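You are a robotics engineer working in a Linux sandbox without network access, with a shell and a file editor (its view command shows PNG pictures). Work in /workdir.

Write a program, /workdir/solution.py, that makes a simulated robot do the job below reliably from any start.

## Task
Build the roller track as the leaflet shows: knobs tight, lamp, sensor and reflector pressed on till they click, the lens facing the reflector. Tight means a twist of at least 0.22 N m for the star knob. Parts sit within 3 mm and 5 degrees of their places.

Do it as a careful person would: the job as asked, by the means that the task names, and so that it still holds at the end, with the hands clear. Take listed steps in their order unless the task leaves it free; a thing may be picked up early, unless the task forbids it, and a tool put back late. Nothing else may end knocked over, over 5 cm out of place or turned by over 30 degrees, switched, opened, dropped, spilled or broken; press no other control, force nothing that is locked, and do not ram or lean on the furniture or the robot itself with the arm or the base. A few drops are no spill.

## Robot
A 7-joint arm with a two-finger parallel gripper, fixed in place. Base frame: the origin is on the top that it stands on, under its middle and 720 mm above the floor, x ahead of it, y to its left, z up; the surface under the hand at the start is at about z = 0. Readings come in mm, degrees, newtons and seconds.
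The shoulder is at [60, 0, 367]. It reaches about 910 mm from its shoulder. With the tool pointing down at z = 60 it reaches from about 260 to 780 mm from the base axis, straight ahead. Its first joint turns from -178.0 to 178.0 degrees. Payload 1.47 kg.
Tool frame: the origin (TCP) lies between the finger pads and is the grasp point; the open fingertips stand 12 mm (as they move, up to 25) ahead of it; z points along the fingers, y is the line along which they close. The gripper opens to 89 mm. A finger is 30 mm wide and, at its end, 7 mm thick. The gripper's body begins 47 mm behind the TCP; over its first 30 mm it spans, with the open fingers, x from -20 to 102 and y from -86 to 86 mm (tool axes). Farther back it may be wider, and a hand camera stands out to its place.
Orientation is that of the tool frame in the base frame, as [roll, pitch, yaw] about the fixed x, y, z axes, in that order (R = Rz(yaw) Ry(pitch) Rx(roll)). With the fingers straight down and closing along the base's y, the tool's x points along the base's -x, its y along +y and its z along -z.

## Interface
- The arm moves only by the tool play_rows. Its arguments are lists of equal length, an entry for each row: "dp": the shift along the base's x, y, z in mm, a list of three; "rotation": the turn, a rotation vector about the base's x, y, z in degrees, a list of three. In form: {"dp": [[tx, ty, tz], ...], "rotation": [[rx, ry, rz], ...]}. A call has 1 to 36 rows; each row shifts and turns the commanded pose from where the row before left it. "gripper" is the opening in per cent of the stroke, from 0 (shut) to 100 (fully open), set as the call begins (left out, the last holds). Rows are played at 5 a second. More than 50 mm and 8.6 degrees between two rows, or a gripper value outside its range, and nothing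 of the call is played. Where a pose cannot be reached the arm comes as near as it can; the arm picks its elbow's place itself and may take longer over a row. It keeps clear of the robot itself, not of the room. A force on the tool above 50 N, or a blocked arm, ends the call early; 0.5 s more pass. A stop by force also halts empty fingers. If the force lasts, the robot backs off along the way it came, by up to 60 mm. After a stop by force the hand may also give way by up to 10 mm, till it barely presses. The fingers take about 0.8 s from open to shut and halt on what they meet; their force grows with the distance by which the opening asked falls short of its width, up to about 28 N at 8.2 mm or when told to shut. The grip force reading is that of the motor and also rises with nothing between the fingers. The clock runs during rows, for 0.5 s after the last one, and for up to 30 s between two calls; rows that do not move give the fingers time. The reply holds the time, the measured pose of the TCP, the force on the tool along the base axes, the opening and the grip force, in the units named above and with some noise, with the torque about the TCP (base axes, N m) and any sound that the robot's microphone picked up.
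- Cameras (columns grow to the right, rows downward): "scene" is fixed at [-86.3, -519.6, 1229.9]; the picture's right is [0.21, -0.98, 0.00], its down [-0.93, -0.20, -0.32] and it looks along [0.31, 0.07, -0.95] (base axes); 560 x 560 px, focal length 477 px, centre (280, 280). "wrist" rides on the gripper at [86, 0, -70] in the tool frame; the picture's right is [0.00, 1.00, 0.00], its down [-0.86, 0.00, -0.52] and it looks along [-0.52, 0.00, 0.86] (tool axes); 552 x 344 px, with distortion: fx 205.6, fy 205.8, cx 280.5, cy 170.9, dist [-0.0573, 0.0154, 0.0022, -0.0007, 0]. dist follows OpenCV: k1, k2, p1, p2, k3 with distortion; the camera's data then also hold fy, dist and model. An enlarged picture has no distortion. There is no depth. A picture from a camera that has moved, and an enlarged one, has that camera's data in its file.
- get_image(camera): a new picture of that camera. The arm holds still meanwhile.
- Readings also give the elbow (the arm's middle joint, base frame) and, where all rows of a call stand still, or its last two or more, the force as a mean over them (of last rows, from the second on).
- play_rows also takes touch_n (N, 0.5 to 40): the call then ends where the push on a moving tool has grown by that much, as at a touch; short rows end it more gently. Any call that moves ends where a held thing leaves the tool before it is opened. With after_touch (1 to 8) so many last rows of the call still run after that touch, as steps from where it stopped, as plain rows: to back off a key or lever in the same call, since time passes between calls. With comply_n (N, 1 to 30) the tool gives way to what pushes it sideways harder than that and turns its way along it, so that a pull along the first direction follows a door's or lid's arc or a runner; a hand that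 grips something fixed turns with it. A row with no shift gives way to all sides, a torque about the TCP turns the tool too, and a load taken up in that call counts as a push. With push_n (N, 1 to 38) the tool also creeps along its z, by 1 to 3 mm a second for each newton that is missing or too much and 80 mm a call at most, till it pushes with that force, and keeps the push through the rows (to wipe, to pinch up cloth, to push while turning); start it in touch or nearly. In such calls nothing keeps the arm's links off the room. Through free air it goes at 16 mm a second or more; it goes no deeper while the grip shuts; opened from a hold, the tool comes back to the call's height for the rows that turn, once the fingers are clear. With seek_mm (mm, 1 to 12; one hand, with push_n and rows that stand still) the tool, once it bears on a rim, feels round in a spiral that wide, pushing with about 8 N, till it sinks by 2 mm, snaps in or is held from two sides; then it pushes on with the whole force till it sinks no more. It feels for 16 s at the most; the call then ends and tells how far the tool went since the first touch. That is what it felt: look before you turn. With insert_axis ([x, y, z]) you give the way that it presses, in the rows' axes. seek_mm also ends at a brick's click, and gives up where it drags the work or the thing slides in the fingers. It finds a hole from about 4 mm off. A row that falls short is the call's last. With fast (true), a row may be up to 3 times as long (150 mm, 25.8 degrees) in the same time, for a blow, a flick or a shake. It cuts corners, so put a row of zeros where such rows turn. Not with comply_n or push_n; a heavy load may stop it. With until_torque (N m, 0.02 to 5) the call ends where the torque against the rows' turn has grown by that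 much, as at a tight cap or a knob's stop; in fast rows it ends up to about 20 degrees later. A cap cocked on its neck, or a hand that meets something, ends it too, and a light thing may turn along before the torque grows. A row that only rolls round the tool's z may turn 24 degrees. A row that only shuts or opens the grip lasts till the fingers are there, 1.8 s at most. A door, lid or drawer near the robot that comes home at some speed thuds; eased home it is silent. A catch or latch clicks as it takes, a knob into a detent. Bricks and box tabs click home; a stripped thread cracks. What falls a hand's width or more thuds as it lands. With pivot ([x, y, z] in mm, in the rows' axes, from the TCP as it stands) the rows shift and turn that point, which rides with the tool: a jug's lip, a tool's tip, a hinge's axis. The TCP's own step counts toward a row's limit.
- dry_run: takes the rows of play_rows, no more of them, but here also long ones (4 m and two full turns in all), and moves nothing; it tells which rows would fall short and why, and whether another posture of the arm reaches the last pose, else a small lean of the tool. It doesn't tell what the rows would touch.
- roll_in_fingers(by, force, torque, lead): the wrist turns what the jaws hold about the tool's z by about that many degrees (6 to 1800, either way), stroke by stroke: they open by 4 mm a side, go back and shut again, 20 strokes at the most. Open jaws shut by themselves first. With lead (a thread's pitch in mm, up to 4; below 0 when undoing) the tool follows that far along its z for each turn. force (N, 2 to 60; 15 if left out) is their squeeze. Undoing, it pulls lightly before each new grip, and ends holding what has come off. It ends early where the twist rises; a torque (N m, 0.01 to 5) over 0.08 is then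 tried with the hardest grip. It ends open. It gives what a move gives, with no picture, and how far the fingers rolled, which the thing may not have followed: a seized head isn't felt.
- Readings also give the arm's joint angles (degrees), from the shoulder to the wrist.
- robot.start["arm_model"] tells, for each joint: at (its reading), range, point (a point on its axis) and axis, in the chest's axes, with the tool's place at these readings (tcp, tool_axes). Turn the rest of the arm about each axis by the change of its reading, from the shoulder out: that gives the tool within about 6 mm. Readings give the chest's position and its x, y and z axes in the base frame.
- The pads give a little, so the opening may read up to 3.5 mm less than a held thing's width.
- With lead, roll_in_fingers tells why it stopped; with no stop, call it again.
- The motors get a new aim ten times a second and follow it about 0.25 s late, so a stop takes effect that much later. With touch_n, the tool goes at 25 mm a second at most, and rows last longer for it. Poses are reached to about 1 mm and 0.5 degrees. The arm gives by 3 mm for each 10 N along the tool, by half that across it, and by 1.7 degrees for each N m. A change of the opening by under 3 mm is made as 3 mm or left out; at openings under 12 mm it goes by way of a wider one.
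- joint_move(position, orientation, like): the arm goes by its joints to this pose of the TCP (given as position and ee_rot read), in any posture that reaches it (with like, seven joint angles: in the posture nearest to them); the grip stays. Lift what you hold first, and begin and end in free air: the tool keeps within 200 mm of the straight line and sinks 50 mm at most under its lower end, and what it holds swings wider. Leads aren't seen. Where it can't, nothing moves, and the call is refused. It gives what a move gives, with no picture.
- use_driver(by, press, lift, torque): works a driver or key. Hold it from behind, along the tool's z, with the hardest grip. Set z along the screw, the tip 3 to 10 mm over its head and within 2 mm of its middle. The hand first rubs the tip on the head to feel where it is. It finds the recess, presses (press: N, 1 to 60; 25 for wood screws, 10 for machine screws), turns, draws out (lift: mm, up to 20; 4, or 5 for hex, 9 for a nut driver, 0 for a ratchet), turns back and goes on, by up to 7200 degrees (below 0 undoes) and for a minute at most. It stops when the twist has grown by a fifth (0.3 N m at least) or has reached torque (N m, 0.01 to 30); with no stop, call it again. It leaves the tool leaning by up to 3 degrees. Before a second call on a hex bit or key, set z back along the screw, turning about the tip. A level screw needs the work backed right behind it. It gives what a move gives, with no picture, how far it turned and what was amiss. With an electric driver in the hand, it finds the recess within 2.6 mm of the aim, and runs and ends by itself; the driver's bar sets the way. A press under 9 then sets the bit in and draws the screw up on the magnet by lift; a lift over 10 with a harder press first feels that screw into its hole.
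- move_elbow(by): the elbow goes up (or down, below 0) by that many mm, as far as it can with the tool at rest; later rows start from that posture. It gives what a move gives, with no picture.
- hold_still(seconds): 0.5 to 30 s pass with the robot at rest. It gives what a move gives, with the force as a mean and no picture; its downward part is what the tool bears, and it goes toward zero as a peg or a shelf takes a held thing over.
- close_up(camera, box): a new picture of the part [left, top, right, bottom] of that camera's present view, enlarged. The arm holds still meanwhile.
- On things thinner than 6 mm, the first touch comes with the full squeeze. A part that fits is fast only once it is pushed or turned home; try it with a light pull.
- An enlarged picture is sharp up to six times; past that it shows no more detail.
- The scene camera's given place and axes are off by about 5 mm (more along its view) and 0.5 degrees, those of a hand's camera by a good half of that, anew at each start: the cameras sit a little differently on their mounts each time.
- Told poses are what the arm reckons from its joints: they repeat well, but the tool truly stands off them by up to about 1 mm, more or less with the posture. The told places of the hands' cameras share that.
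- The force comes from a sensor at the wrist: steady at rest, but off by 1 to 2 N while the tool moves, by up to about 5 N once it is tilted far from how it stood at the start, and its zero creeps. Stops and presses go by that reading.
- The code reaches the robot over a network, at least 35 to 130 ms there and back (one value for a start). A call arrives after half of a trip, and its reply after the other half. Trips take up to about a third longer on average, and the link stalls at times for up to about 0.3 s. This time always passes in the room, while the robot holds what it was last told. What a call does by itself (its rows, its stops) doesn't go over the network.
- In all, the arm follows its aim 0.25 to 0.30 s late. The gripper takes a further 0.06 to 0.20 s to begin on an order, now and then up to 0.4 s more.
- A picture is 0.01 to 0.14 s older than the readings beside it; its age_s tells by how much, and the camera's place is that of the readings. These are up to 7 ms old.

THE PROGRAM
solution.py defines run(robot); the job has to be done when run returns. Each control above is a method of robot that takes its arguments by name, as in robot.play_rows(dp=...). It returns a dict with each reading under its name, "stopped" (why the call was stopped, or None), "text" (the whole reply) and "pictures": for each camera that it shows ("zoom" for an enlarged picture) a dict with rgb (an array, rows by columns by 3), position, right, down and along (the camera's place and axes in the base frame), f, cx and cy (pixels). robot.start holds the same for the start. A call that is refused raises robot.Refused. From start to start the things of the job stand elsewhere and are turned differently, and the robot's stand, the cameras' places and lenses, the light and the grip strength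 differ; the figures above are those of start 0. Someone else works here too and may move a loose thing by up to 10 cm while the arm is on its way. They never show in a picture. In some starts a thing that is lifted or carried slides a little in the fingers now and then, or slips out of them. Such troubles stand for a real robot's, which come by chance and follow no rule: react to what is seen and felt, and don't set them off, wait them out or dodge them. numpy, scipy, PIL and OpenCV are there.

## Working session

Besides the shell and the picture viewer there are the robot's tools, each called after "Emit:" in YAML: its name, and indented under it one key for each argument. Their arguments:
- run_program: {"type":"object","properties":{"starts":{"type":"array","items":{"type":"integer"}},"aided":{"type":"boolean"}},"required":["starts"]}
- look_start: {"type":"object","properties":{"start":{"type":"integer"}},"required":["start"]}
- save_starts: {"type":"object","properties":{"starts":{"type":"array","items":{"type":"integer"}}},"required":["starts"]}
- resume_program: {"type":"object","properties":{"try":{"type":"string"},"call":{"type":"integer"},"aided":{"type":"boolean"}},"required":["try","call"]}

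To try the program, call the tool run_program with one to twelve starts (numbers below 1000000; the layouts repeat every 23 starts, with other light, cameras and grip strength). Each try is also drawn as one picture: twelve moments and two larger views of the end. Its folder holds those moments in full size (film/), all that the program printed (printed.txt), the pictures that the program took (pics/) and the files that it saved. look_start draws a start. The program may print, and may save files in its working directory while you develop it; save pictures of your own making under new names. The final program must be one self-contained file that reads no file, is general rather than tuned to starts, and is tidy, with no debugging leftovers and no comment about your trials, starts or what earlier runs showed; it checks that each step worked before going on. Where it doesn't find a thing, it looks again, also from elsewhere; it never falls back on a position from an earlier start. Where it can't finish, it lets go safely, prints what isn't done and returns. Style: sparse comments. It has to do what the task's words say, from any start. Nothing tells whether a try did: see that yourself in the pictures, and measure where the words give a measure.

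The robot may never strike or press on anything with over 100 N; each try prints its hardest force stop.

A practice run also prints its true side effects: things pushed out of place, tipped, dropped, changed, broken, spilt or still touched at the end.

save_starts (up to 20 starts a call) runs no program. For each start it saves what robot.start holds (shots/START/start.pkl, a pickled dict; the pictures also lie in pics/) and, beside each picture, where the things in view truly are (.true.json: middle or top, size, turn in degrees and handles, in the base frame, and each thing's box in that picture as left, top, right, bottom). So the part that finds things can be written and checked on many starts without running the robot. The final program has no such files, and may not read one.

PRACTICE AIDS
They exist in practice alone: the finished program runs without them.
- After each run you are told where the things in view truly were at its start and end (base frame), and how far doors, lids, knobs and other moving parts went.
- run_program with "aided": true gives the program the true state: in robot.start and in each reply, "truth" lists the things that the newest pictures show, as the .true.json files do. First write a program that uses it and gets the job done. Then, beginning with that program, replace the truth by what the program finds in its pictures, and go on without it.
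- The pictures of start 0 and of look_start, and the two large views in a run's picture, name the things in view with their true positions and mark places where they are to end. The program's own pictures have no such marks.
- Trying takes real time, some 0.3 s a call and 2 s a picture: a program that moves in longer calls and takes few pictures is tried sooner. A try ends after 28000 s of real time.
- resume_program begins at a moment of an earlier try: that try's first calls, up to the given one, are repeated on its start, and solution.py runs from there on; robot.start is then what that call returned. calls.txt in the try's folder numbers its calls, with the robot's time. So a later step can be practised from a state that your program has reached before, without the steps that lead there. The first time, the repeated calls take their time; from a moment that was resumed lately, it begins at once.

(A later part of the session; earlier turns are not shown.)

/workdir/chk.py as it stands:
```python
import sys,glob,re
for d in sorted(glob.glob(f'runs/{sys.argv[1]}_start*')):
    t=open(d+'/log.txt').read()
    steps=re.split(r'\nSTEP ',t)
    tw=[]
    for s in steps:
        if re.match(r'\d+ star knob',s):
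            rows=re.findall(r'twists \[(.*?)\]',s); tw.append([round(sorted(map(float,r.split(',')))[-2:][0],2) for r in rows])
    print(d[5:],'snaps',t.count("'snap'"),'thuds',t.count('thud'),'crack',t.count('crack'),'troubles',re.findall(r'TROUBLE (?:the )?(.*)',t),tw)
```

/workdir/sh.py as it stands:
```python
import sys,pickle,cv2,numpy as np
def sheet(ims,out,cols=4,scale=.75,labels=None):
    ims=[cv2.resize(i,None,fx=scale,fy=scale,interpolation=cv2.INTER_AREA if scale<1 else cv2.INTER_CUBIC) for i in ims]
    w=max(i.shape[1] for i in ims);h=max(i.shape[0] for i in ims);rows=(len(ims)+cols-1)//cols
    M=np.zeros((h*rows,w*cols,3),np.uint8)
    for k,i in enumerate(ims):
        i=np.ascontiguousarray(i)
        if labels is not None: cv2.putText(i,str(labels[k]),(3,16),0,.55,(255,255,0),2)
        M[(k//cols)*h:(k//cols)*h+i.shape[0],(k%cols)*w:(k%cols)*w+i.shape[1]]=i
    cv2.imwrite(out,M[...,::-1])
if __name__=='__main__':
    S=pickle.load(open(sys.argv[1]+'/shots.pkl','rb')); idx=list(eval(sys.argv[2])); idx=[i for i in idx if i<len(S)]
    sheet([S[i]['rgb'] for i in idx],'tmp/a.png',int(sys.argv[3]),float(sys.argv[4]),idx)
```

Emit:
run_program:
  starts: [70,73,78,79,80,81,82,83]

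```text
start 70: the program ran to its end; ended at 1506 s after 723 calls; force stops 0; side effects: none; picture: runs/032_start70/film.png
truly, at the start (base frame, mm): steel roller middle [245.0, 95.0, 21.0], turned -90.0 degrees; steel roller middle [245.0, 33.0, 21.0], turned -90.0 degrees; steel roller middle [245.0, -29.0, 21.0], turned -90.0 degrees; steel roller middle [552.0, 85.0, 15.0], turned -59.0 degrees; steel roller middle [386.0, 31.0, 21.0], turned 171.0 degrees; brake roller middle [297.0, -320.0, 15.0], turned 15.0 degrees; guide rail middle [422.0, -253.0, 11.0], turned -94.0 degrees; guide rail middle [466.0, -578.0, 11.0], turned -18.0 degrees; end stop middle [398.0, -744.0, 23.0], turned 178.0 degrees; star knob middle [428.0, -454.0, 18.0], turned 48.0 degrees; star knob middle [260.0, -648.0, 18.0], turned -145.0 degrees; star knob middle [236.0, -717.0, 18.0], turned 39.0 degrees; star knob middle [81.0, -757.0, 18.0], turned -48.0 degrees; light sensor middle [160.0, -450.0, 25.0], turned -138.0 degrees; reflector middle [257.0, -446.0, 27.0], turned 55.0 degrees; signal lamp middle [151.0, -600.0, 26.0], turned 85.0 degrees
truly, at the end (base frame, mm): steel roller middle [284.0, -368.0, 44.0], turned -90.0 degrees; steel roller middle [283.0, -265.0, 44.0], turned -90.0 degrees; steel roller middle [283.0, -211.0, 44.0], turned -90.0 degrees; steel roller middle [283.0, -159.0, 44.0], turned -90.0 degrees; steel roller middle [283.0, -316.0, 44.0], turned 90.0 degrees; brake roller middle [284.0, -419.0, 44.0], turned 90.0 degrees; guide rail middle [203.0, -290.0, 63.0], turned 90.0 degrees; guide rail middle [364.0, -291.0, 63.0], turned -90.0 degrees; end stop middle [282.0, -490.0, 75.0], turned -90.0 degrees; star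 knob middle [369.0, -200.0, 73.0], turned 119.0 degrees; star knob middle [369.0, -380.0, 73.0], turned -151.0 degrees; star knob middle [197.0, -200.0, 73.0], turned 0.0 degrees; star knob middle [197.0, -380.0, 73.0], turned 9.0 degrees; light sensor middle [198.0, -458.0, 77.0], turned -90.0 degrees; reflector middle [369.0, -458.0, 79.0], turned -90.0 degrees; signal lamp middle [369.0, -120.0, 78.0], turned 159.0 degrees

start 73: the program ran to its end; ended at 1926 s after 874 calls; force stops 2, the hardest at 50 N; side effects: none; picture: runs/032_start73/film.png
truly, at the start (base frame, mm): steel roller middle [245.0, 95.0, 21.0], turned -90.0 degrees; steel roller middle [58.0, -196.0, 15.0], turned -55.0 degrees; steel roller middle [324.0, -83.0, 15.0], turned 90.0 degrees; steel roller middle [420.0, 142.0, 20.0], turned 4.0 degrees; steel roller middle [401.0, 33.0, 21.0], turned -90.0 degrees; brake roller middle [287.0, -222.0, 15.0], turned -25.0 degrees; guide rail middle [428.0, -272.0, 11.0], turned -96.0 degrees; guide rail middle [431.0, -637.0, 11.0], turned -169.0 degrees; end stop middle [86.0, -664.0, 23.0], turned 82.0 degrees; star knob middle [106.0, -332.0, 18.0], turned 27.0 degrees; star knob middle [93.0, -475.0, 18.0], turned 107.0 degrees; star knob middle [312.0, -453.0, 18.0], turned -113.0 degrees; star knob middle [314.0, -354.0, 18.0], turned -129.0 degrees; light sensor middle [231.0, -725.0, 25.0], turned -108.0 degrees; reflector middle [232.0, -588.0, 27.0], turned -170.0 degrees; signal lamp middle [360.0, -766.0, 26.0], turned 22.0 degrees
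truly, at the end (base frame, mm): steel roller middle [283.0, -263.0, 44.0], turned -90.0 degrees; steel roller middle [283.0, -159.0, 44.0], turned -90.0 degrees; steel roller middle [282.0, -367.0, 44.0], turned 90.0 degrees; steel roller middle [283.0, -315.0, 44.0], turned -90.0 degrees; steel roller middle [283.0, -211.0, 44.0], turned -90.0 degrees; brake roller middle [283.0, -420.0, 44.0], turned 90.0 degrees; guide rail middle [204.0, -290.0, 63.0], turned 90.0 degrees; guide rail middle [363.0, -290.0, 63.0], turned -90.0 degrees; end stop middle [284.0, -491.0, 75.0], turned 90.0 degrees; star knob middle [369.0, -200.0, 73.0], turned 177.0 degrees; star knob middle [369.0, -380.0, 73.0], turned 100.0 degrees; star knob middle [197.0, -200.0, 73.0], turned 161.0 degrees; star knob middle [197.0, -380.0, 73.0], turned -36.0 degrees; light sensor middle [198.0, -458.0, 77.0], turned -90.0 degrees; reflector middle [369.0, -458.0, 79.0], turned -90.0 degrees; signal lamp middle [369.0, -120.0, 78.0], turned 27.0 degrees
Looking again, because the fingers missed the star knob.
Looking again, because the fingers missed the star knob.
Looking again, because the fingers met something.
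Looking again, because the star knob slipped out.

start 78: the program ran to its end; ended at 1429 s after 685 calls; force stops 0; side effects: none; picture: runs/032_start78/film.png
truly, at the start (base frame, mm): steel roller middle [245.0, 95.0, 21.0], turned -90.0 degrees; steel roller middle [133.0, -216.0, 15.0], turned 20.0 degrees; steel roller middle [230.0, -63.0, 21.0], turned -50.0 degrees; steel roller middle [431.0, 171.0, 15.0], turned 72.0 degrees; steel roller middle [401.0, 33.0, 21.0], turned -90.0 degrees; brake roller middle [418.0, -76.0, 15.0], turned -90.0 degrees; guide rail middle [447.0, -271.0, 11.0], turned -94.0 degrees; guide rail middle [534.0, -645.0, 11.0], turned 139.0 degrees; end stop middle [271.0, -656.0, 23.0], turned -155.0 degrees; star knob middle [294.0, -760.0, 18.0], turned 113.0 degrees; star knob middle [105.0, -452.0, 18.0], turned 145.0 degrees; star knob middle [274.0, -414.0, 18.0], turned -31.0 degrees; star knob middle [63.0, -697.0, 18.0], turned 129.0 degrees; light sensor middle [177.0, -610.0, 25.0], turned -29.0 degrees; reflector middle [164.0, -559.0, 27.0], turned 173.0 degrees; signal lamp middle [359.0, -749.0, 26.0], turned 132.0 degrees
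truly, at the end (base frame, mm): steel roller middle [282.0, -315.0, 44.0], turned -90.0 degrees; steel roller middle [284.0, -212.0, 44.0], turned 90.0 degrees; steel roller middle [284.0, -369.0, 44.0], turned -90.0 degrees; steel roller middle [283.0, -160.0, 44.0], turned -90.0 degrees; steel roller middle [283.0, -265.0, 44.0], turned -90.0 degrees; brake roller middle [284.0, -420.0, 44.0], turned -90.0 degrees; guide rail middle [363.0, -290.0, 63.0], turned -90.0 degrees; guide rail middle [202.0, -291.0, 63.0], turned 90.0 degrees; end stop middle [283.0, -491.0, 75.0], turned -90.0 degrees; star knob middle [197.0, -380.0, 73.0], turned -164.0 degrees; star knob middle [369.0, -200.0, 73.0], turned -62.0 degrees; star knob middle [369.0, -380.0, 73.0], turned 39.0 degrees; star knob middle [197.0, -200.0, 73.0], turned 163.0 degrees; light sensor middle [198.0, -458.0, 77.0], turned -90.0 degrees; reflector middle [369.0, -458.0, 79.0], turned -90.0 degrees; signal lamp middle [369.0, -120.0, 78.0], turned 161.0 degrees

start 79: the program ran to its end; ended at 1515 s after 743 calls; force stops 0; side effects: none; picture: runs/032_start79/film.png
truly, at the start (base frame, mm): steel roller middle [216.0, -188.0, 15.0], turned -147.0 degrees; steel roller middle [185.0, 91.0, 21.0], turned -45.0 degrees; steel roller middle [229.0, 47.0, 21.0], turned -45.0 degrees; steel roller middle [305.0, 358.0, 15.0], turned 72.0 degrees; steel roller middle [295.0, 201.0, 21.0], turned -45.0 degrees; brake roller middle [339.0, 157.0, 21.0], turned -45.0 degrees; guide rail middle [487.0, 49.0, 11.0], turned -51.0 degrees; guide rail middle [797.0, -197.0, 11.0], turned -40.0 degrees; end stop middle [552.0, -565.0, 23.0], turned 92.0 degrees; star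 knob middle [587.0, -489.0, 18.0], turned 146.0 degrees; star knob middle [336.0, -224.0, 18.0], turned -98.0 degrees; star knob middle [704.0, -497.0, 18.0], turned -113.0 degrees; star knob middle [707.0, -254.0, 18.0], turned 160.0 degrees; light sensor middle [707.0, -355.0, 25.0], turned 173.0 degrees; reflector middle [486.0, -356.0, 27.0], turned 178.0 degrees; signal lamp middle [449.0, -126.0, 26.0], turned 0.0 degrees
truly, at the end (base frame, mm): steel roller middle [348.0, -19.0, 44.0], turned -45.0 degrees; steel roller middle [496.0, -165.0, 44.0], turned -45.0 degrees; steel roller middle [461.0, -129.0, 44.0], turned -45.0 degrees; steel roller middle [421.0, -93.0, 44.0], turned 135.0 degrees; steel roller middle [387.0, -55.0, 44.0], turned -45.0 degrees; brake roller middle [533.0, -202.0, 44.0], turned -45.0 degrees; guide rail middle [384.0, -168.0, 63.0], turned 135.0 degrees; guide rail middle [498.0, -55.0, 63.0], turned -45.0 degrees; end stop middle [582.0, -253.0, 75.0], turned 135.0 degrees; star knob middle [316.0, -108.0, 73.0], turned 133.0 degrees; star knob middle [438.0, 14.0, 73.0], turned 38.0 degrees; star knob middle [443.0, -235.0, 73.0], turned -6.0 degrees; star knob middle [565.0, -114.0, 73.0], turned 149.0 degrees; light sensor middle [500.0, -290.0, 77.0], turned -45.0 degrees; reflector middle [620.0, -169.0, 79.0], turned -45.0 degrees; signal lamp middle [381.0, 70.0, 78.0], turned 126.0 degrees
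Looking again, because the steel roller slipped out.
Looking again, because the guide rail slipped out.

start 80: the program ran to its end; ended at 1398 s after 642 calls; force stops 0; side effects: none; picture: runs/032_start80/film.png
truly, at the start (base frame, mm): steel roller middle [245.0, 95.0, 21.0], turned -90.0 degrees; steel roller middle [245.0, 33.0, 21.0], turned -90.0 degrees; steel roller middle [278.0, -273.0, 15.0], turned -157.0 degrees; steel roller middle [401.0, 95.0, 21.0], turned -90.0 degrees; steel roller middle [401.0, 33.0, 21.0], turned -90.0 degrees; brake roller middle [343.0, -76.0, 18.0], turned 103.0 degrees; guide rail middle [427.0, -260.0, 11.0], turned -91.0 degrees; guide rail middle [451.0, -688.0, 11.0], turned 150.0 degrees; end stop middle [74.0, -348.0, 23.0], turned 165.0 degrees; star knob middle [151.0, -610.0, 18.0], turned 74.0 degrees; star knob middle [134.0, -520.0, 18.0], turned 164.0 degrees; star knob middle [268.0, -664.0, 18.0], turned -163.0 degrees; star knob middle [78.0, -474.0, 18.0], turned -179.0 degrees; light sensor middle [144.0, -357.0, 25.0], turned -179.0 degrees; reflector middle [97.0, -747.0, 27.0], turned -167.0 degrees; signal lamp middle [183.0, -721.0, 26.0], turned 125.0 degrees
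truly, at the end (base frame, mm): steel roller middle [283.0, -315.0, 44.0], turned -90.0 degrees; steel roller middle [284.0, -213.0, 44.0], turned -90.0 degrees; steel roller middle [283.0, -159.0, 44.0], turned -90.0 degrees; steel roller middle [283.0, -368.0, 44.0], turned -90.0 degrees; steel roller middle [283.0, -263.0, 44.0], turned -90.0 degrees; brake roller middle [284.0, -420.0, 44.0], turned -90.0 degrees; guide rail middle [363.0, -290.0, 63.0], turned -90.0 degrees; guide rail middle [203.0, -290.0, 63.0], turned 90.0 degrees; end stop middle [284.0, -491.0, 75.0], turned -90.0 degrees; star knob middle [197.0, -380.0, 73.0], turned 87.0 degrees; star knob middle [369.0, -380.0, 73.0], turned 162.0 degrees; star knob middle [197.0, -200.0, 73.0], turned -133.0 degrees; star knob middle [369.0, -200.0, 73.0], turned 1.0 degrees; light sensor middle [198.0, -458.0, 77.0], turned -90.0 degrees; reflector middle [369.0, -458.0, 79.0], turned -90.0 degrees; signal lamp middle [369.0, -120.0, 78.0], turned -175.0 degrees

start 81: the program ran to its end; ended at 1699 s after 816 calls; force stops 0; side effects: none; picture: runs/032_start81/film.png
truly, at the start (base frame, mm): steel roller middle [245.0, 333.0, 21.0], turned -90.0 degrees; steel roller middle [245.0, 271.0, 21.0], turned -90.0 degrees; steel roller middle [401.0, 395.0, 21.0], turned -90.0 degrees; steel roller middle [401.0, 333.0, 21.0], turned -90.0 degrees; brake roller middle [425.0, 483.0, 15.0], turned 85.0 degrees; guide rail middle [424.0, 42.0, 11.0], turned -96.0 degrees; guide rail middle [527.0, -271.0, 11.0], turned -75.0 degrees; end stop middle [-16.0, -320.0, 23.0], turned 39.0 degrees; star knob middle [289.0, 31.0, 18.0], turned -6.0 degrees; star knob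 middle [287.0, -363.0, 18.0], turned 4.0 degrees; star knob middle [103.0, -155.0, 18.0], turned 61.0 degrees; star knob middle [190.0, -343.0, 18.0], turned -137.0 degrees; light sensor middle [320.0, -245.0, 25.0], turned -171.0 degrees; reflector middle [231.0, -236.0, 27.0], turned -31.0 degrees; signal lamp middle [371.0, -324.0, 26.0], turned -91.0 degrees; leaflet middle [599.0, 109.0, 133.0], turned -91.0 degrees
truly, at the end (base frame, mm): steel roller middle [283.0, 35.0, 44.0], turned -90.0 degrees; steel roller middle [284.0, 139.0, 44.0], turned -90.0 degrees; steel roller middle [283.0, 89.0, 44.0], turned -90.0 degrees; steel roller middle [284.0, -17.0, 44.0], turned -90.0 degrees; steel roller middle [284.0, -69.0, 44.0], turned -90.0 degrees; brake roller middle [282.0, -119.0, 44.0], turned 90.0 degrees; guide rail middle [204.0, 10.0, 63.0], turned 90.0 degrees; guide rail middle [364.0, 9.0, 63.0], turned -90.0 degrees; end stop middle [282.0, -190.0, 75.0], turned 90.0 degrees; star knob middle [369.0, 100.0, 73.0], turned 61.0 degrees; star knob middle [369.0, -80.0, 73.0], turned 10.0 degrees; star knob middle [197.0, 100.0, 73.0], turned -105.0 degrees; star knob middle [197.0, -80.0, 73.0], turned 173.0 degrees; light sensor middle [198.0, -158.0, 77.0], turned -90.0 degrees; reflector middle [369.0, -158.0, 79.0], turned -90.0 degrees; signal lamp middle [369.0, 180.0, 78.0], turned -26.0 degrees
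Looking again, because the steel roller slipped out.
Looking again, because the fingers met something.

start 82: the program ran to its end; ended at 1394 s after 673 calls; force stops 0; side effects: none; picture: runs/032_start82/film.png
truly, at the start (base frame, mm): steel roller middle [245.0, 195.0, 21.0], turned -90.0 degrees; steel roller middle [245.0, 133.0, 21.0], turned -90.0 degrees; steel roller middle [245.0, 71.0, 21.0], turned -90.0 degrees; steel roller middle [590.0, 246.0, 15.0], turned -5.0 degrees; steel roller middle [416.0, 247.0, 19.0], turned -164.0 degrees; brake roller middle [401.0, 71.0, 21.0], turned -90.0 degrees; guide rail middle [429.0, -140.0, 11.0], turned -83.0 degrees; guide rail middle [523.0, -412.0, 11.0], turned -5.0 degrees; end stop middle [121.0, -517.0, 23.0], turned -110.0 degrees; star knob middle [506.0, -535.0, 18.0], turned 65.0 degrees; star knob middle [399.0, -506.0, 18.0], turned 150.0 degrees; star knob middle [269.0, -192.0, 18.0], turned 7.0 degrees; star knob middle [291.0, -684.0, 18.0], turned -162.0 degrees; light sensor middle [278.0, -619.0, 25.0], turned 8.0 degrees; reflector middle [59.0, -190.0, 27.0], turned 44.0 degrees; signal lamp middle [471.0, -661.0, 26.0], turned -115.0 degrees
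truly, at the end (base frame, mm): steel roller middle [284.0, -267.0, 44.0], turned -90.0 degrees; steel roller middle [284.0, -216.0, 44.0], turned -90.0 degrees; steel roller middle [282.0, -164.0, 44.0], turned 90.0 degrees; steel roller middle [284.0, -111.0, 44.0], turned -90.0 degrees; steel roller middle [283.0, -61.0, 44.0], turned -90.0 degrees; brake roller middle [283.0, -319.0, 44.0], turned -90.0 degrees; guide rail middle [203.0, -190.0, 63.0], turned 90.0 degrees; guide rail middle [363.0, -190.0, 63.0], turned -90.0 degrees; end stop middle [283.0, -390.0, 75.0], turned -90.0 degrees; star knob middle [197.0, -100.0, 73.0], turned -3.0 degrees; star knob middle [369.0, -280.0, 73.0], turned 175.0 degrees; star knob middle [369.0, -100.0, 73.0], turned -108.0 degrees; star knob middle [197.0, -280.0, 73.0], turned -39.0 degrees; light sensor middle [198.0, -358.0, 77.0], turned -90.0 degrees; reflector middle [369.0, -358.0, 79.0], turned -90.0 degrees; signal lamp middle [369.0, -20.0, 78.0], turned -55.0 degrees

start 83: the program ran to its end; ended at 1562 s after 755 calls; force stops 0; side effects: none; picture: runs/032_start83/film.png
truly, at the start (base frame, mm): steel roller middle [245.0, 695.0, 21.0], turned -90.0 degrees; steel roller middle [245.0, 633.0, 21.0], turned -90.0 degrees; steel roller middle [245.0, 571.0, 21.0], turned -90.0 degrees; steel roller middle [401.0, 695.0, 21.0], turned -90.0 degrees; steel roller middle [401.0, 633.0, 21.0], turned -90.0 degrees; brake roller middle [401.0, 571.0, 21.0], turned -90.0 degrees; guide rail middle [431.0, 385.0, 11.0], turned -82.0 degrees; guide rail middle [448.0, 22.0, 11.0], turned -89.0 degrees; end stop middle [287.0, 354.0, 23.0], turned -152.0 degrees; star knob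 middle [508.0, 15.0, 18.0], turned 77.0 degrees; star knob middle [326.0, 64.0, 18.0], turned 180.0 degrees; star knob middle [284.0, 173.0, 18.0], turned 25.0 degrees; star knob middle [130.0, 289.0, 18.0], turned -94.0 degrees; light sensor middle [185.0, 28.0, 25.0], turned -124.0 degrees; reflector middle [238.0, -142.0, 27.0], turned 139.0 degrees; signal lamp middle [358.0, -23.0, 26.0], turned 26.0 degrees
truly, at the end (base frame, mm): steel roller middle [282.0, 284.0, 44.0], turned -90.0 degrees; steel roller middle [283.0, 387.0, 44.0], turned -90.0 degrees; steel roller middle [284.0, 440.0, 44.0], turned -90.0 degrees; steel roller middle [283.0, 232.0, 44.0], turned -90.0 degrees; steel roller middle [284.0, 336.0, 44.0], turned -90.0 degrees; brake roller middle [283.0, 181.0, 44.0], turned -90.0 degrees; guide rail middle [204.0, 311.0, 63.0], turned 90.0 degrees; guide rail middle [363.0, 310.0, 63.0], turned -90.0 degrees; end stop middle [282.0, 110.0, 75.0], turned 90.0 degrees; star knob middle [197.0, 400.0, 73.0], turned 100.0 degrees; star knob middle [197.0, 220.0, 73.0], turned -144.0 degrees; star knob middle [369.0, 220.0, 73.0], turned 13.0 degrees; star knob middle [369.0, 400.0, 73.0], turned -30.0 degrees; light sensor middle [198.0, 142.0, 77.0], turned -90.0 degrees; reflector middle [369.0, 142.0, 79.0], turned -90.0 degrees; signal lamp middle [369.0, 480.0, 78.0], turned 86.0 degrees
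Looking again, because the end stop slipped out.
Looking again, because the reflector slipped out.
```

```bash
cd /workdir && cp tmp/final_v1.py solution.py; python3 chk.py 032; grep -n -B7 -A4 "passed its limit" runs/032_start73/log.txt | cut -c1-260
```

```text
032_start70 snaps 3 thuds 0 crack 0 troubles [] [[0.39], [0.38], [0.38], [0.38]]
032_start73 snaps 3 thuds 0 crack 0 troubles ['fingers missed the star knob', 'fingers missed the star knob', 'fingers met something', 'star knob slipped out'] [[0.37], [0.39], [0.42], [0.39]]
032_start78 snaps 3 thuds 0 crack 0 troubles [] [[0.36], [0.42], [0.37], [0.4]]
032_start79 snaps 3 thuds 1 crack 0 troubles ['steel roller slipped out', 'guide rail slipped out'] [[0.42], [0.39], [0.36], [0.01, 0.43]]
032_start80 snaps 3 thuds 0 crack 0 troubles [] [[0.43], [0.38], [0.38], [0.37]]
032_start81 snaps 3 thuds 0 crack 0 troubles ['steel roller slipped out', 'fingers met something'] [[0.39], [0.38], [0.4], [0.37]]
032_start82 snaps 3 thuds 0 crack 0 troubles [] [[0.36], [0.38], [0.38], [0.37]]
032_start83 snaps 3 thuds 3 crack 0 troubles ['end stop slipped out', 'reflector slipped out'] [[0.38], [0.36], [0.43], [0.42]]
192-    . 295.1 play_ [-12.3 -22.9 -48.1] {'gripper': 0.0} p[315.2 -455.8 109.3] r[-179.6 0.0 -3.7] F[0.2 -0.1 0.0] T[0.04 0.05 0.0] w0.0/17.5 q[-70 30 9 116 -8 35 -52]  
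193-    . 296.1 hold_  {'seconds': 0.5} p[315.1 -455.7 109.5] r[-179.6 0.0 -3.6] F[0.21 0.05 -0.12] T[0.02 0.02 -0.01] w0.0/17.6 q[-70 30 9 116 -8 35 -52]  
194-    # picture 43
195-  sight star knob [ 315.2 -455.8   17.5] moved [-0.1 -0.   0.  -0.  -0.  -0.3] score 0.94
196-    . 297.1 play_ [0.1 -0.1 -0.2] {'gripper': 0.0} p[315.2 -455.6 109.5] r[179.7 -0.3 -3.6] F[0.0 -0.1 0.2] T[0.04 0.02 0.0] w0.0/16.7 q[-70 30 9 117 -8 34 -52]  
197-    . 300.1 play_ [-0.0 -0.2 -58.2] {'touch_n': 3} p[314.7 -455.7 59.2] r[180.0 0.3 -4.1] F[0.0 0.3 1.0] T[0.01 0.04 -0.01] w0.0/18.2 q[-68 37 7 115 -9 29 -50] stopped in row 10: the force on the tool changed by as much as was asked; the commanded pose now
198-    . 301.6 play_ [0.0 0.0 0.0] {'push_n': 9 'insert_axis': [0 0 -1]} p[316.0 -457.4 59.1] r[179.9 0.2 -4.1] F[-1.28 2.39 8.2] T[0.01 0.09 0.0] w0.0/17.8 q[-68 37 7 115 -9 29 -50]  
199:    . 302.7 play_ [-21.7 12.5 0.0] {'push_n': 9 'insert_axis': [0 0 -1] 'touch_n': 28} p[311.6 -454.1 59.2] r[179.6 -0.3 -4.1] F[0.1 0.1 1.3] T[0.06 0.12 0.0] w0.0/17.2 q[-68 36 7 116 -9 27 -50] stopped in row 4: the force on the tool passed its limit at 5
200-    . 304.8 play_ [0.0 0.0 50.0] {} p[312.0 -454.0 108.8] r[179.5 -0.3 -4.1] F[0.2 0.2 -0.3] T[0.0 0.04 0.0] w0.0/17.0 q[-69 29 8 118 -7 33 -52]  
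201-    . 307.4 play_ [14.3 20.1 48.7] {'gripper': 100.0} p[325.9 -434.1 157.8] r[180.0 0.0 54.2] F[-0.2 0.0 0.0] T[0.03 -0.02 -0.01] w88.7/0.0 q[-78 23 21 119 -12 40 -104]  
202-    . 308.4 hold_  {'seconds': 0.5} p[325.9 -434.2 157.6] r[-180.0 0.0 54.1] F[-0.11 -0.06 0.02] T[0.04 0.01 -0.01] w88.7/0.1 q[-78 23 21 119 -12 40 -104]  
203-    # picture 44
--
214-    . 343.5 play_ [4.8 1.9 -32.3] {'gripper': 43.8} p[291.8 -453.0 125.5] r[-167.9 -0.2 -94.1] F[0.3 0.0 -0.8] T[0.04 0.02 0.01] w38.9/0.1 q[-68 24 3 125 21 27 11]  
215-    . 344.6 hold_  {'seconds': 0.5} p[292.0 -453.2 125.4] r[-167.9 -0.2 -94.0] F[0.15 -0.21 -0.64] T[0.06 0.0 0.0] w38.9/0.1 q[-68 24 3 125 21 27 11]  
216-    # picture 47
217-  sight star knob [ 312.2 -455.3   17.5] moved [-0.1 -0.2  0.   0.  -0.  -0.1] score 0.98
218-  grasp star knob cost 11.3 hold [ 0.  0. 28.] open 39 direct False z [ 0.21 -0.02 -0.98] rest 0
219-    . 356.1 play_ [-0.3 -0.5 -0.4] {'gripper': 43.8} p[291.4 -453.9 125.5] r[-167.9 -0.2 -94.0] F[-0.1 -0.2 -0.7] T[0.05 -0.03 0.0] w38.9/0.1 q[-68 24 3 125 21 27 10]  
220-    . 358.0 play_ [6.5 -0.3 -29.8] {'touch_n': 6} p[298.0 -454.5 95.3] r[-168.4 0.0 -94.5] F[0.1 -0.2 0.0] T[0.05 0.01 0.0] w38.9/0.1 q[-67 29 3 123 21 24 11]  
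221:    . 360.4 play_ [9.2 -0.4 -43.7] {'touch_n': 6} p[305.0 -454.7 61.0] r[-168.0 -0.1 -94.0] F[0.0 -0.5 -0.1] T[0.09 0.0 0.0] w39.1/0.1 q[-68 34 5 122 23 20 9] stopped in row 6: the force on the tool passed its limit at 50 N (the readings are from after the
222-TROUBLE the fingers met something
223-    . 363.1 play_ [-10.4 0.8 48.9] {'touch_n': 12} p[294.3 -453.5 109.9] r[-168.0 -0.1 -94.0] F[0.0 -0.2 -0.5] T[0.05 -0.02 0.0] w38.9/0.1 q[-68 26 3 124 22 25 10]  
224-    . 365.5 play_ [18.2 0.9 210.1] {'gripper': 100.0} p[311.8 -452.6 319.7] r[179.9 -0.3 -140.9] F[0.2 0.3 -0.2] T[-0.03 0.03 -0.02] w88.7/0.0 q[-49 10 -12 106 2 64 79]  
225-    . 366.5 hold_  {'seconds': 0.5} p[312.0 -452.6 319.3] r[179.9 -0.2 -140.8] F[0.16 0.27 0.05] T[-0.01 0.03 -0.02] w88.7/0.1 q[-50 10 -12 106 2 64 78]  
```

```bash
cd /workdir && sed -n 95,300p runs/032_start73/log.txt | grep -v "^    \.\|^    #" | cut -c1-200; ls runs/032_start73/*.jpg | head -70 | tr '\n' ' ' | sed 's/runs.032_start73.//g'; cat fs.py
```

```text
  hand#25 H0 -0.0 0.3 0.4 0.8 0.94
  park brake roller at [  -7. -489.   15.] up [0. 0. 1.] z [-0.    0.01 -1.  ]
  hand#26 H0 0.0 -0.2 -0.4 0.2 0.95
  grasp star knob cost 1.4 hold [ 0.  0. 28.] open 52 direct False z [-0.  0. -1.] rest 0
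  sight star knob [ 313.7 -353.7   17.5] moved [ 0.1 -0.5  0.   0.   0.   0.7] score 0.98
  grasp star knob cost 0.5 hold [ 0.  0. 28.] open 52 direct False z [-0.  0. -1.] rest 0
TROUBLE the fingers missed the star knob
  check steel roller [  58. -195.   15.] score 0.76
  check star knob [ 105. -331.   18.] score 0.94
  check star knob [ 314. -354.   18.] score 0.00
  check star knob [ 312. -453.   18.] score 0.86
   lump star knob [ 275. -313.   12.] up [ 0.02 -0.98  0.21] fill 0.87 score 0.89 others [(0.88, 1), (0.87, 1), (0.86, 1), (0.84, 1)]
   lump star knob [  89. -146.   83.] up [-0.34 -0.63 -0.7 ] fill 0.52 score 0.49 others [(0.45, 1), (0.43, 0), (0.42, 1), (0.39, 1)]
   lump star knob [ 267. -345.  114.] up [ 0.19 -0.63 -0.75] fill 0.45 score 0.10 others [(0.1, 1), (0.09, 1), (0.08, 2), (0.08, 0)]
   lump star knob [  46. -176.  107.] up [-0.27  0.95 -0.13] fill 0.39 score 0.28 others [(0.27, 0), (0.26, 1), (0.24, 1), (0.23, 1)]
   lump star knob [ 275. -313.   12.] up [-0.84 -0.45  0.3 ] fill 0.86 score 0.86 others [(0.85, 1), (0.84, 1), (0.82, 1), (0.74, 1)]
   lump star knob [ 238. -318.   72.] up [-0.4  -0.26 -0.88] fill 0.39 score 0.18 others [(0.12, 0), (0.11, 2), (0.11, 1), (0.1, 2)]
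  examined star knob [ 274.8 -313.    12.4] up [-0.84 -0.45  0.3 ] yaw 66 [0.86, 0.18]
  known [('rail', 431, -636, 11, -169, 0.98), ('rail', 427, -272, 11, -96, 0.9), ('stop', 86, -663, 22, -8, 0.79), ('roller', 58, -194, 15, 35, 0.84), ('roller', 244, 96, 20, 0, 0.77), ('roller', 420,
  grasp star knob cost 13.5 hold [ 0.  0. 28.] open 39 direct False z [ 0.31  0.03 -0.95] rest 0
  sight star knob [ 312.5 -452.6   17.5] moved [ 0.6 -0.1  0.   0.   0.   0.5] score 0.83
  grasp star knob cost 14.5 hold [ 0.  0. 28.] open 39 direct False z [ 0.31  0.04 -0.95] rest 0
TROUBLE the fingers missed the star knob
  check steel roller [  57. -194.   14.] score 0.73
  check star knob [ 105. -331.   18.] score 0.93
  check star knob [ 315. -456.   18.] score 0.78
  check star knob [ 274. -313.   12.] score 0.85
  known [('rail', 431, -636, 11, -169, 0.98), ('rail', 427, -272, 11, -96, 0.9), ('stop', 86, -663, 22, -8, 0.79), ('roller', 58, -194, 15, 35, 0.84), ('roller', 244, 96, 20, 0, 0.77), ('roller', 420,
   lump star knob [ 315. -456.   18.] up [0. 0. 1.] fill 0.82 score 0.87 others [(0.73, 0), (0.66, 0), (0.61, 2), (0.6, 0)]
   lump star knob [ 313. -468.   59.] up [-0.3   0.95 -0.06] fill 0.35 score 0.09 others [(0.09, 1), (0.08, 1), (0.08, 0), (0.07, 2)]
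  examined star knob [ 315.2 -455.8   17.5] up [0. 0. 1.] yaw -94 [0.87, 0.09]
  drag star knob cost 32.3 by [-22.  12.   0.]
  sight star knob [ 315.2 -455.8   17.5] moved [-0.1 -0.   0.  -0.  -0.  -0.3] score 0.94
   lump star knob [ 312. -455.   18.] up [0. 0. 1.] fill 0.83 score 0.93 others [(0.92, 0), (0.91, 0), (0.89, 0), (0.63, 2)]
   lump star knob [ 327. -461.   67.] up [ 0.79 -0.19 -0.58] fill 0.36 score 0.08 others [(0.08, 1), (0.07, 2), (0.07, 1), (0.06, 2)]
  examined star knob [ 312.  -455.2   17.5] up [0. 0. 1.] yaw 86 [0.93, 0.08]
  grasp star knob cost 11.1 hold [ 0.  0. 28.] open 39 direct False z [ 0.21 -0.02 -0.98] rest 0
  sight star knob [ 312.2 -455.3   17.5] moved [-0.1 -0.2  0.   0.  -0.  -0.1] score 0.98
  grasp star knob cost 11.3 hold [ 0.  0. 28.] open 39 direct False z [ 0.21 -0.02 -0.98] rest 0
TROUBLE the fingers met something
  check steel roller [  58. -195.   15.] score 0.72
  check star knob [ 105. -331.   18.] score 0.93
  check star knob [ 312. -455.   18.] score 0.87
  check star knob [ 275. -313.   12.] score 0.84
  known [('rail', 431, -636, 11, -169, 0.98), ('rail', 427, -272, 11, -96, 0.9), ('stop', 86, -663, 22, -8, 0.79), ('roller', 58, -194, 15, 35, 0.84), ('roller', 244, 96, 20, 0, 0.77), ('roller', 420,
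   lump star knob [ 312. -455.   18.] up [0. 0. 1.] fill 0.84 score 0.93 others [(0.92, 0), (0.65, 0), (0.62, 2), (0.62, 0)]
   lump star knob [ 290. -459.   65.] up [ 0.15  0.7  -0.7 ] fill 0.39 score 0.30 others [(0.28, 2), (0.26, 2), (0.22, 2), (0.18, 0)]
  examined star knob [ 312.2 -455.1   17.5] up [0. 0. 1.] yaw -94 [0.93, 0.3]
  drag star knob cost 40.0 by [-23.  39.   0.]
  sight star knob [ 312.1 -455.1   17.5] moved [-0.1 -0.1  0.   0.  -0.  -0.1] score 0.96
   lump star knob [ 288. -414.   13.] up [-0.01 -0.95  0.31] fill 0.89 score 0.90 others [(0.89, 1), (0.88, 1), (0.87, 1), (0.43, 2)]
   lump star knob [ 263. -416.   81.] up [-0.53  0.76 -0.39] fill 0.41 score 0.11 others [(0.09, 0), (0.08, 1), (0.08, 0), (0.07, 2)]
  examined star knob [ 287.7 -414.4   12.6] up [-0.01 -0.95  0.31] yaw 22 [0.9, 0.11]
  grasp star knob cost 11.4 hold [ 0.  0. 28.] open 52 direct False z [ 0.01 -0.33 -0.94] rest 0
  sight star knob [ 287.4 -414.4   12.6] moved [-0.3  0.   0.1  0.   0.2 -0. ] score 0.98
  grasp star knob cost 10.7 hold [ 0.  0. 28.] open 52 direct False z [ 0.01 -0.33 -0.94] rest 0
  hand#60 H0 -1.4 0.5 0.9 -0.0 0.96
  park star knob at [ 133. -569.    0.] up [0. 0. 1.] z [ 0.8  -0.11 -0.59]
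  hand#61 H0 0.4 -0.5 -0.4 -0.0 0.99
  grasp star knob cost 12.6 hold [ 0.  0. 28.] open 44 direct False z [ 0.08 -0.46 -0.88] rest 0
fit024.jpg fit025.jpg fit026.jpg fit027.jpg fit034.jpg fit035.jpg fit042.jpg fit043.jpg fit046.jpg fit047.jpg fit054.jpg fit055.jpg fit058.jpg fit059.jpg fit060.jpg fit061.jpg fit062.jpg fit063.jpg fit064.jpg fit065.jpg fit066.jpg fit067.jpg fit068.jpg fit069.jpg fit070.jpg fit071.jpg fit072.jpg fit073.jpg fit074.jpg fit075.jpg fit076.jpg fit077.jpg fit078.jpg fit079.jpg fit080.jpg fit083.jpg fit084.jpg fit087.jpg fit090.jpg fit091.jpg fit092.jpg fit093.jpg fit094.jpg fit095.jpg fit098.jpg fit099.jpg fit100.jpg fit101.jpg fit102.jpg fit103.jpg fit104.jpg fit105.jpg fit106.jpg fit107.jpg fit108.jpg fit109.jpg fit110.jpg fit111.jpg fit112.jpg fit113.jpg fit114.jpg fit115.jpg fit116.jpg fit117.jpg fit118.jpg fit119.jpg fit120.jpg fit121.jpg fit122.jpg fit123.jpg import sys,glob,cv2
from sh import sheet
d=glob.glob(f'runs/{sys.argv[1]}')[0]; idx=list(eval(sys.argv[2])); ims=[];lab=[]
import os
for i in idx:
    f=f'{d}/fit{i:03d}.jpg'
    if os.path.exists(f):
        im=cv2.imread(f)[...,::-1]; s=min(552/im.shape[1],400/im.shape[0]); ims.append(cv2.resize(im,None,fx=s,fy=s,interpolation=cv2.INTER_AREA)); lab.append(i)
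sheet(ims,'tmp/a.png',int(sys.argv[3]),float(sys.argv[4]),lab)
```

```bash
cd /workdir && sed -n 103,128p runs/032_start73/log.txt | cut -c1-215; grep -n "TROUBLE" runs/032_start73/log.txt; sed -n 152,166p runs/032_start73/log.txt | cut -c1-215; python3 fs.py 032_start73 "[27,34,35,47]" 2 1.0
```

```text
    . 123.0 hold_  {'seconds': 0.5} p[-7.3 -489.3 78.6] r[179.7 0.6 -90.3] F[0.21 0.25 -1.92] T[-0.02 0.05 0.0] w29.6/24.1 q[-74 33 -22 121 23 31 -24]  
    # picture 26
  hand#26 H0 0.0 -0.2 -0.4 0.2 0.95
    . 124.0 play_ [0.0 -0.2 0.1] {} p[-7.1 -489.4 79.0] r[-179.6 0.8 -89.8] F[-0.2 0.4 -1.9] T[-0.04 -0.01 0.0] w29.6/23.1 q[-75 33 -22 121 24 31 -25]  
    . 127.0 play_ [-0.2 -0.1 -66.3] {'touch_n': 4} p[-7.9 -489.7 28.6] r[-180.0 1.1 -89.8] F[0.0 1.0 -0.2] T[-0.07 -0.01 0.0] w29.6/24.0 q[-78 40 -18 118 27 26 -27] stopped in row 10: the force on the tool changed b
    . 128.2 play_ [0.0 0.0 0.0] {'gripper': 56.2} p[-7.9 -489.8 28.5] r[-180.0 1.1 -89.8] F[0.22 0.38 -0.12] T[-0.03 0.05 0.0] w49.9/0.1 q[-78 40 -18 119 27 26 -27]  
    . 130.1 play_ [0.0 -1.2 60.0] {} p[-6.9 -490.6 88.9] r[180.0 1.0 -89.8] F[0.3 0.1 0.0] T[0.0 0.04 0.0] w49.9/0.0 q[-74 32 -23 121 22 33 -24]  
  grasp star knob cost 1.4 hold [ 0.  0. 28.] open 52 direct False z [-0.  0. -1.] rest 0
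    . 135.4 play_ [320.6 137.4 32.8] {'gripper': 58.4} p[312.8 -352.8 120.7] r[-180.0 0.0 -9.6] F[-0.5 0.3 -0.7] T[-0.01 -0.05 -0.01] w52.8/0.1 q[-49 16 -6 136 3 28 -47]  
    . 136.5 hold_  {'seconds': 0.5} p[312.5 -353.5 121.1] r[-180.0 0.1 -9.7] F[0.35 0.21 -0.05] T[0.0 0.05 -0.01] w52.8/0.0 q[-48 16 -6 136 3 28 -47]  
    # picture 27
  sight star knob [ 313.7 -353.7   17.5] moved [ 0.1 -0.5  0.   0.   0.   0.7] score 0.98
  grasp star knob cost 0.5 hold [ 0.  0. 28.] open 52 direct False z [-0.  0. -1.] rest 0
    . 138.2 play_ [1.3 -0.2 0.6] {'gripper': 58.4} p[315.0 -353.5 122.1] r[180.0 0.1 -8.7] F[0.0 0.3 0.3] T[-0.03 -0.01 -0.01] w52.8/0.1 q[-48 16 -5 136 3 28 -48]  
    . 140.2 play_ [-1.3 -0.2 -30.4] {'touch_n': 6} p[313.9 -353.6 91.4] r[-179.9 0.1 -8.7] F[0.1 0.3 0.0] T[-0.02 0.03 0.0] w52.8/0.1 q[-49 21 -5 136 4 24 -49]  
    . 142.7 play_ [-0.2 -0.1 -44.7] {'touch_n': 6} p[313.5 -353.3 46.5] r[-179.9 0.2 -8.7] F[0.3 0.0 0.3] T[0.01 0.04 0.0] w52.8/0.0 q[-50 29 -3 134 6 17 -50]  
    . 144.1 play_ [0.0 0.0 0.0] {'gripper': 0.0} p[313.3 -353.3 46.6] r[179.9 -0.2 -8.8] F[0.32 0.13 0.31] T[-0.01 0.04 0.0] w0.0/13.7 q[-50 29 -3 135 6 16 -50]  
    . 145.5 play_ [0.0 0.0 0.0] {'gripper': 58.4} p[313.2 -353.3 46.5] r[179.9 -0.2 -8.8] F[0.18 0.3 0.3] T[-0.03 0.03 0.0] w51.9/0.0 q[-50 29 -3 135 6 16 -50]  
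TROUBLE the fingers missed the star knob
    . 148.2 play_ [-0.2 0.1 50.0] {'touch_n': 12} p[313.2 -353.8 96.4] r[179.9 -0.2 -8.8] F[0.2 0.5 0.1] T[-0.05 0.04 0.0] w51.9/0.0 q[-49 20 -5 136 4 24 -49]  
    . 150.4 play_ [0.5 0.6 223.6] {'gripper': 100.0} p[313.9 -352.6 320.7] r[-180.0 0.1 25.8] F[0.3 0.0 0.2] T[0.01 0.06 0.0] w88.7/0.1 q[-49 -6 -5 125 -1 61 -79]  
    . 151.5 hold_  {'seconds': 0.5} p[314.0 -352.8 320.3] r[180.0 0.2 25.7] F[0.28 0.09 0.46] T[0.01 0.05 0.0] w88.7/0.0 q[-49 -6 -5 125 -1 61 -79]  
    # picture 28
    # picture 29
    . 156.8 play_ [-0.3 -0.4 -0.3] {'gripper': 100.0} p[314.2 -353.2 320.6] r[-180.0 -0.2 -134.4] F[0.4 0.0 0.2] T[0.03 0.07 -0.01] w88.7/0.1 q[-54 -6 -1 125 0 61 80]  
    . 157.9 hold_  {'seconds': 0.5} p[314.1 -353.2 320.6] r[-180.0 -0.2 -134.3] F[0.24 0.01 0.09] T[0.02 0.06 0.0] w88.7/0.0 q[-54 -6 -1 125 0 61 80]  
121:TROUBLE the fingers missed the star knob
163:TROUBLE the fingers missed the star knob
222:TROUBLE the fingers met something
913:TROUBLE the star knob slipped out
  grasp star knob cost 13.5 hold [ 0.  0. 28.] open 39 direct False z [ 0.31  0.03 -0.95] rest 0
    . 211.7 play_ [-5.4 -164.2 -29.4] {'gripper': 43.8} p[281.4 -455.7 122.6] r[-161.9 -0.2 -84.0] F[-0.1 -0.7 -1.2] T[0.13 -0.05 0.04] w38.3/0.1 q[-69 25 1 123 34 31 -14]  
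    . 212.8 hold_  {'seconds': 0.5} p[281.3 -455.7 122.8] r[-161.9 -0.3 -84.0] F[0.06 -0.71 -1.18] T[0.12 -0.05 0.04] w38.3/0.1 q[-69 24 1 123 34 31 -14]  
    # picture 35
  sight star knob [ 312.5 -452.6   17.5] moved [ 0.6 -0.1  0.   0.   0.   0.5] score 0.83
  grasp star knob cost 14.5 hold [ 0.  0. 28.] open 39 direct False z [ 0.31  0.04 -0.95] rest 0
    . 226.0 play_ [0.7 -0.4 -0.5] {'gripper': 43.8} p[282.1 -456.6 121.7] r[-162.0 0.4 -83.5] F[-0.1 -0.5 -0.4] T[0.1 -0.02 0.03] w38.3/0.0 q[-69 25 1 122 33 32 -13]  
    . 227.9 play_ [9.1 1.6 -27.9] {'touch_n': 6} p[291.1 -454.8 94.2] r[-161.9 -0.1 -83.4] F[0.1 -0.6 -0.5] T[0.11 0.01 0.04] w38.3/0.0 q[-69 29 2 122 36 28 -15]  
    . 230.4 play_ [14.0 1.4 -43.2] {'touch_n': 6} p[304.1 -453.6 51.5] r[-161.9 -0.2 -83.5] F[-2.6 -0.5 0.5] T[0.11 -0.04 0.03] w38.0/0.0 q[-70 36 6 120 37 23 -17]  
    . 231.7 play_ [0.0 0.0 0.0] {'gripper': 0.0} p[305.4 -458.2 59.4] r[-161.6 -0.8 -83.2] F[-2.14 -0.31 7.51] T[0.09 -0.11 0.0] w7.2/24.4 q[-71 36 6 119 37 23 -17]  
    . 233.8 play_ [0.0 0.0 0.0] {'gripper': 43.8} p[306.8 -458.6 63.0] r[-161.5 -0.9 -83.1] F[0.62 1.23 0.49] T[0.14 0.01 0.0] w38.3/0.1 q[-70 35 6 119 37 24 -17]  
TROUBLE the fingers missed the star knob
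    . 236.5 play_ [-15.8 -1.2 47.4] {'touch_n': 12} p[289.9 -454.4 98.5] r[-162.0 0.0 -83.1] F[0.0 -0.7 -0.6] T[0.14 0.0 0.04] w38.9/0.1 q[-70 28 3 122 34 29 -15]  
    . 240.2 play_ [21.9 1.9 221.5] {'gripper': 100.0} p[311.6 -452.0 320.2] r[179.8 -0.1 19.0] F[0.1 -0.4 0.0] T[0.08 0.03 0.0] w88.7/0.0 q[-66 9 6 107 -1 64 -79]  
    . 241.2 hold_  {'seconds': 0.5} p[311.3 -452.5 320.0] r[179.8 -0.1 18.9] F[0.1 -0.17 0.23] T[0.04 0.03 0.0] w88.7/0.1 q[-66 9 5 107 -1 64 -79]  
```

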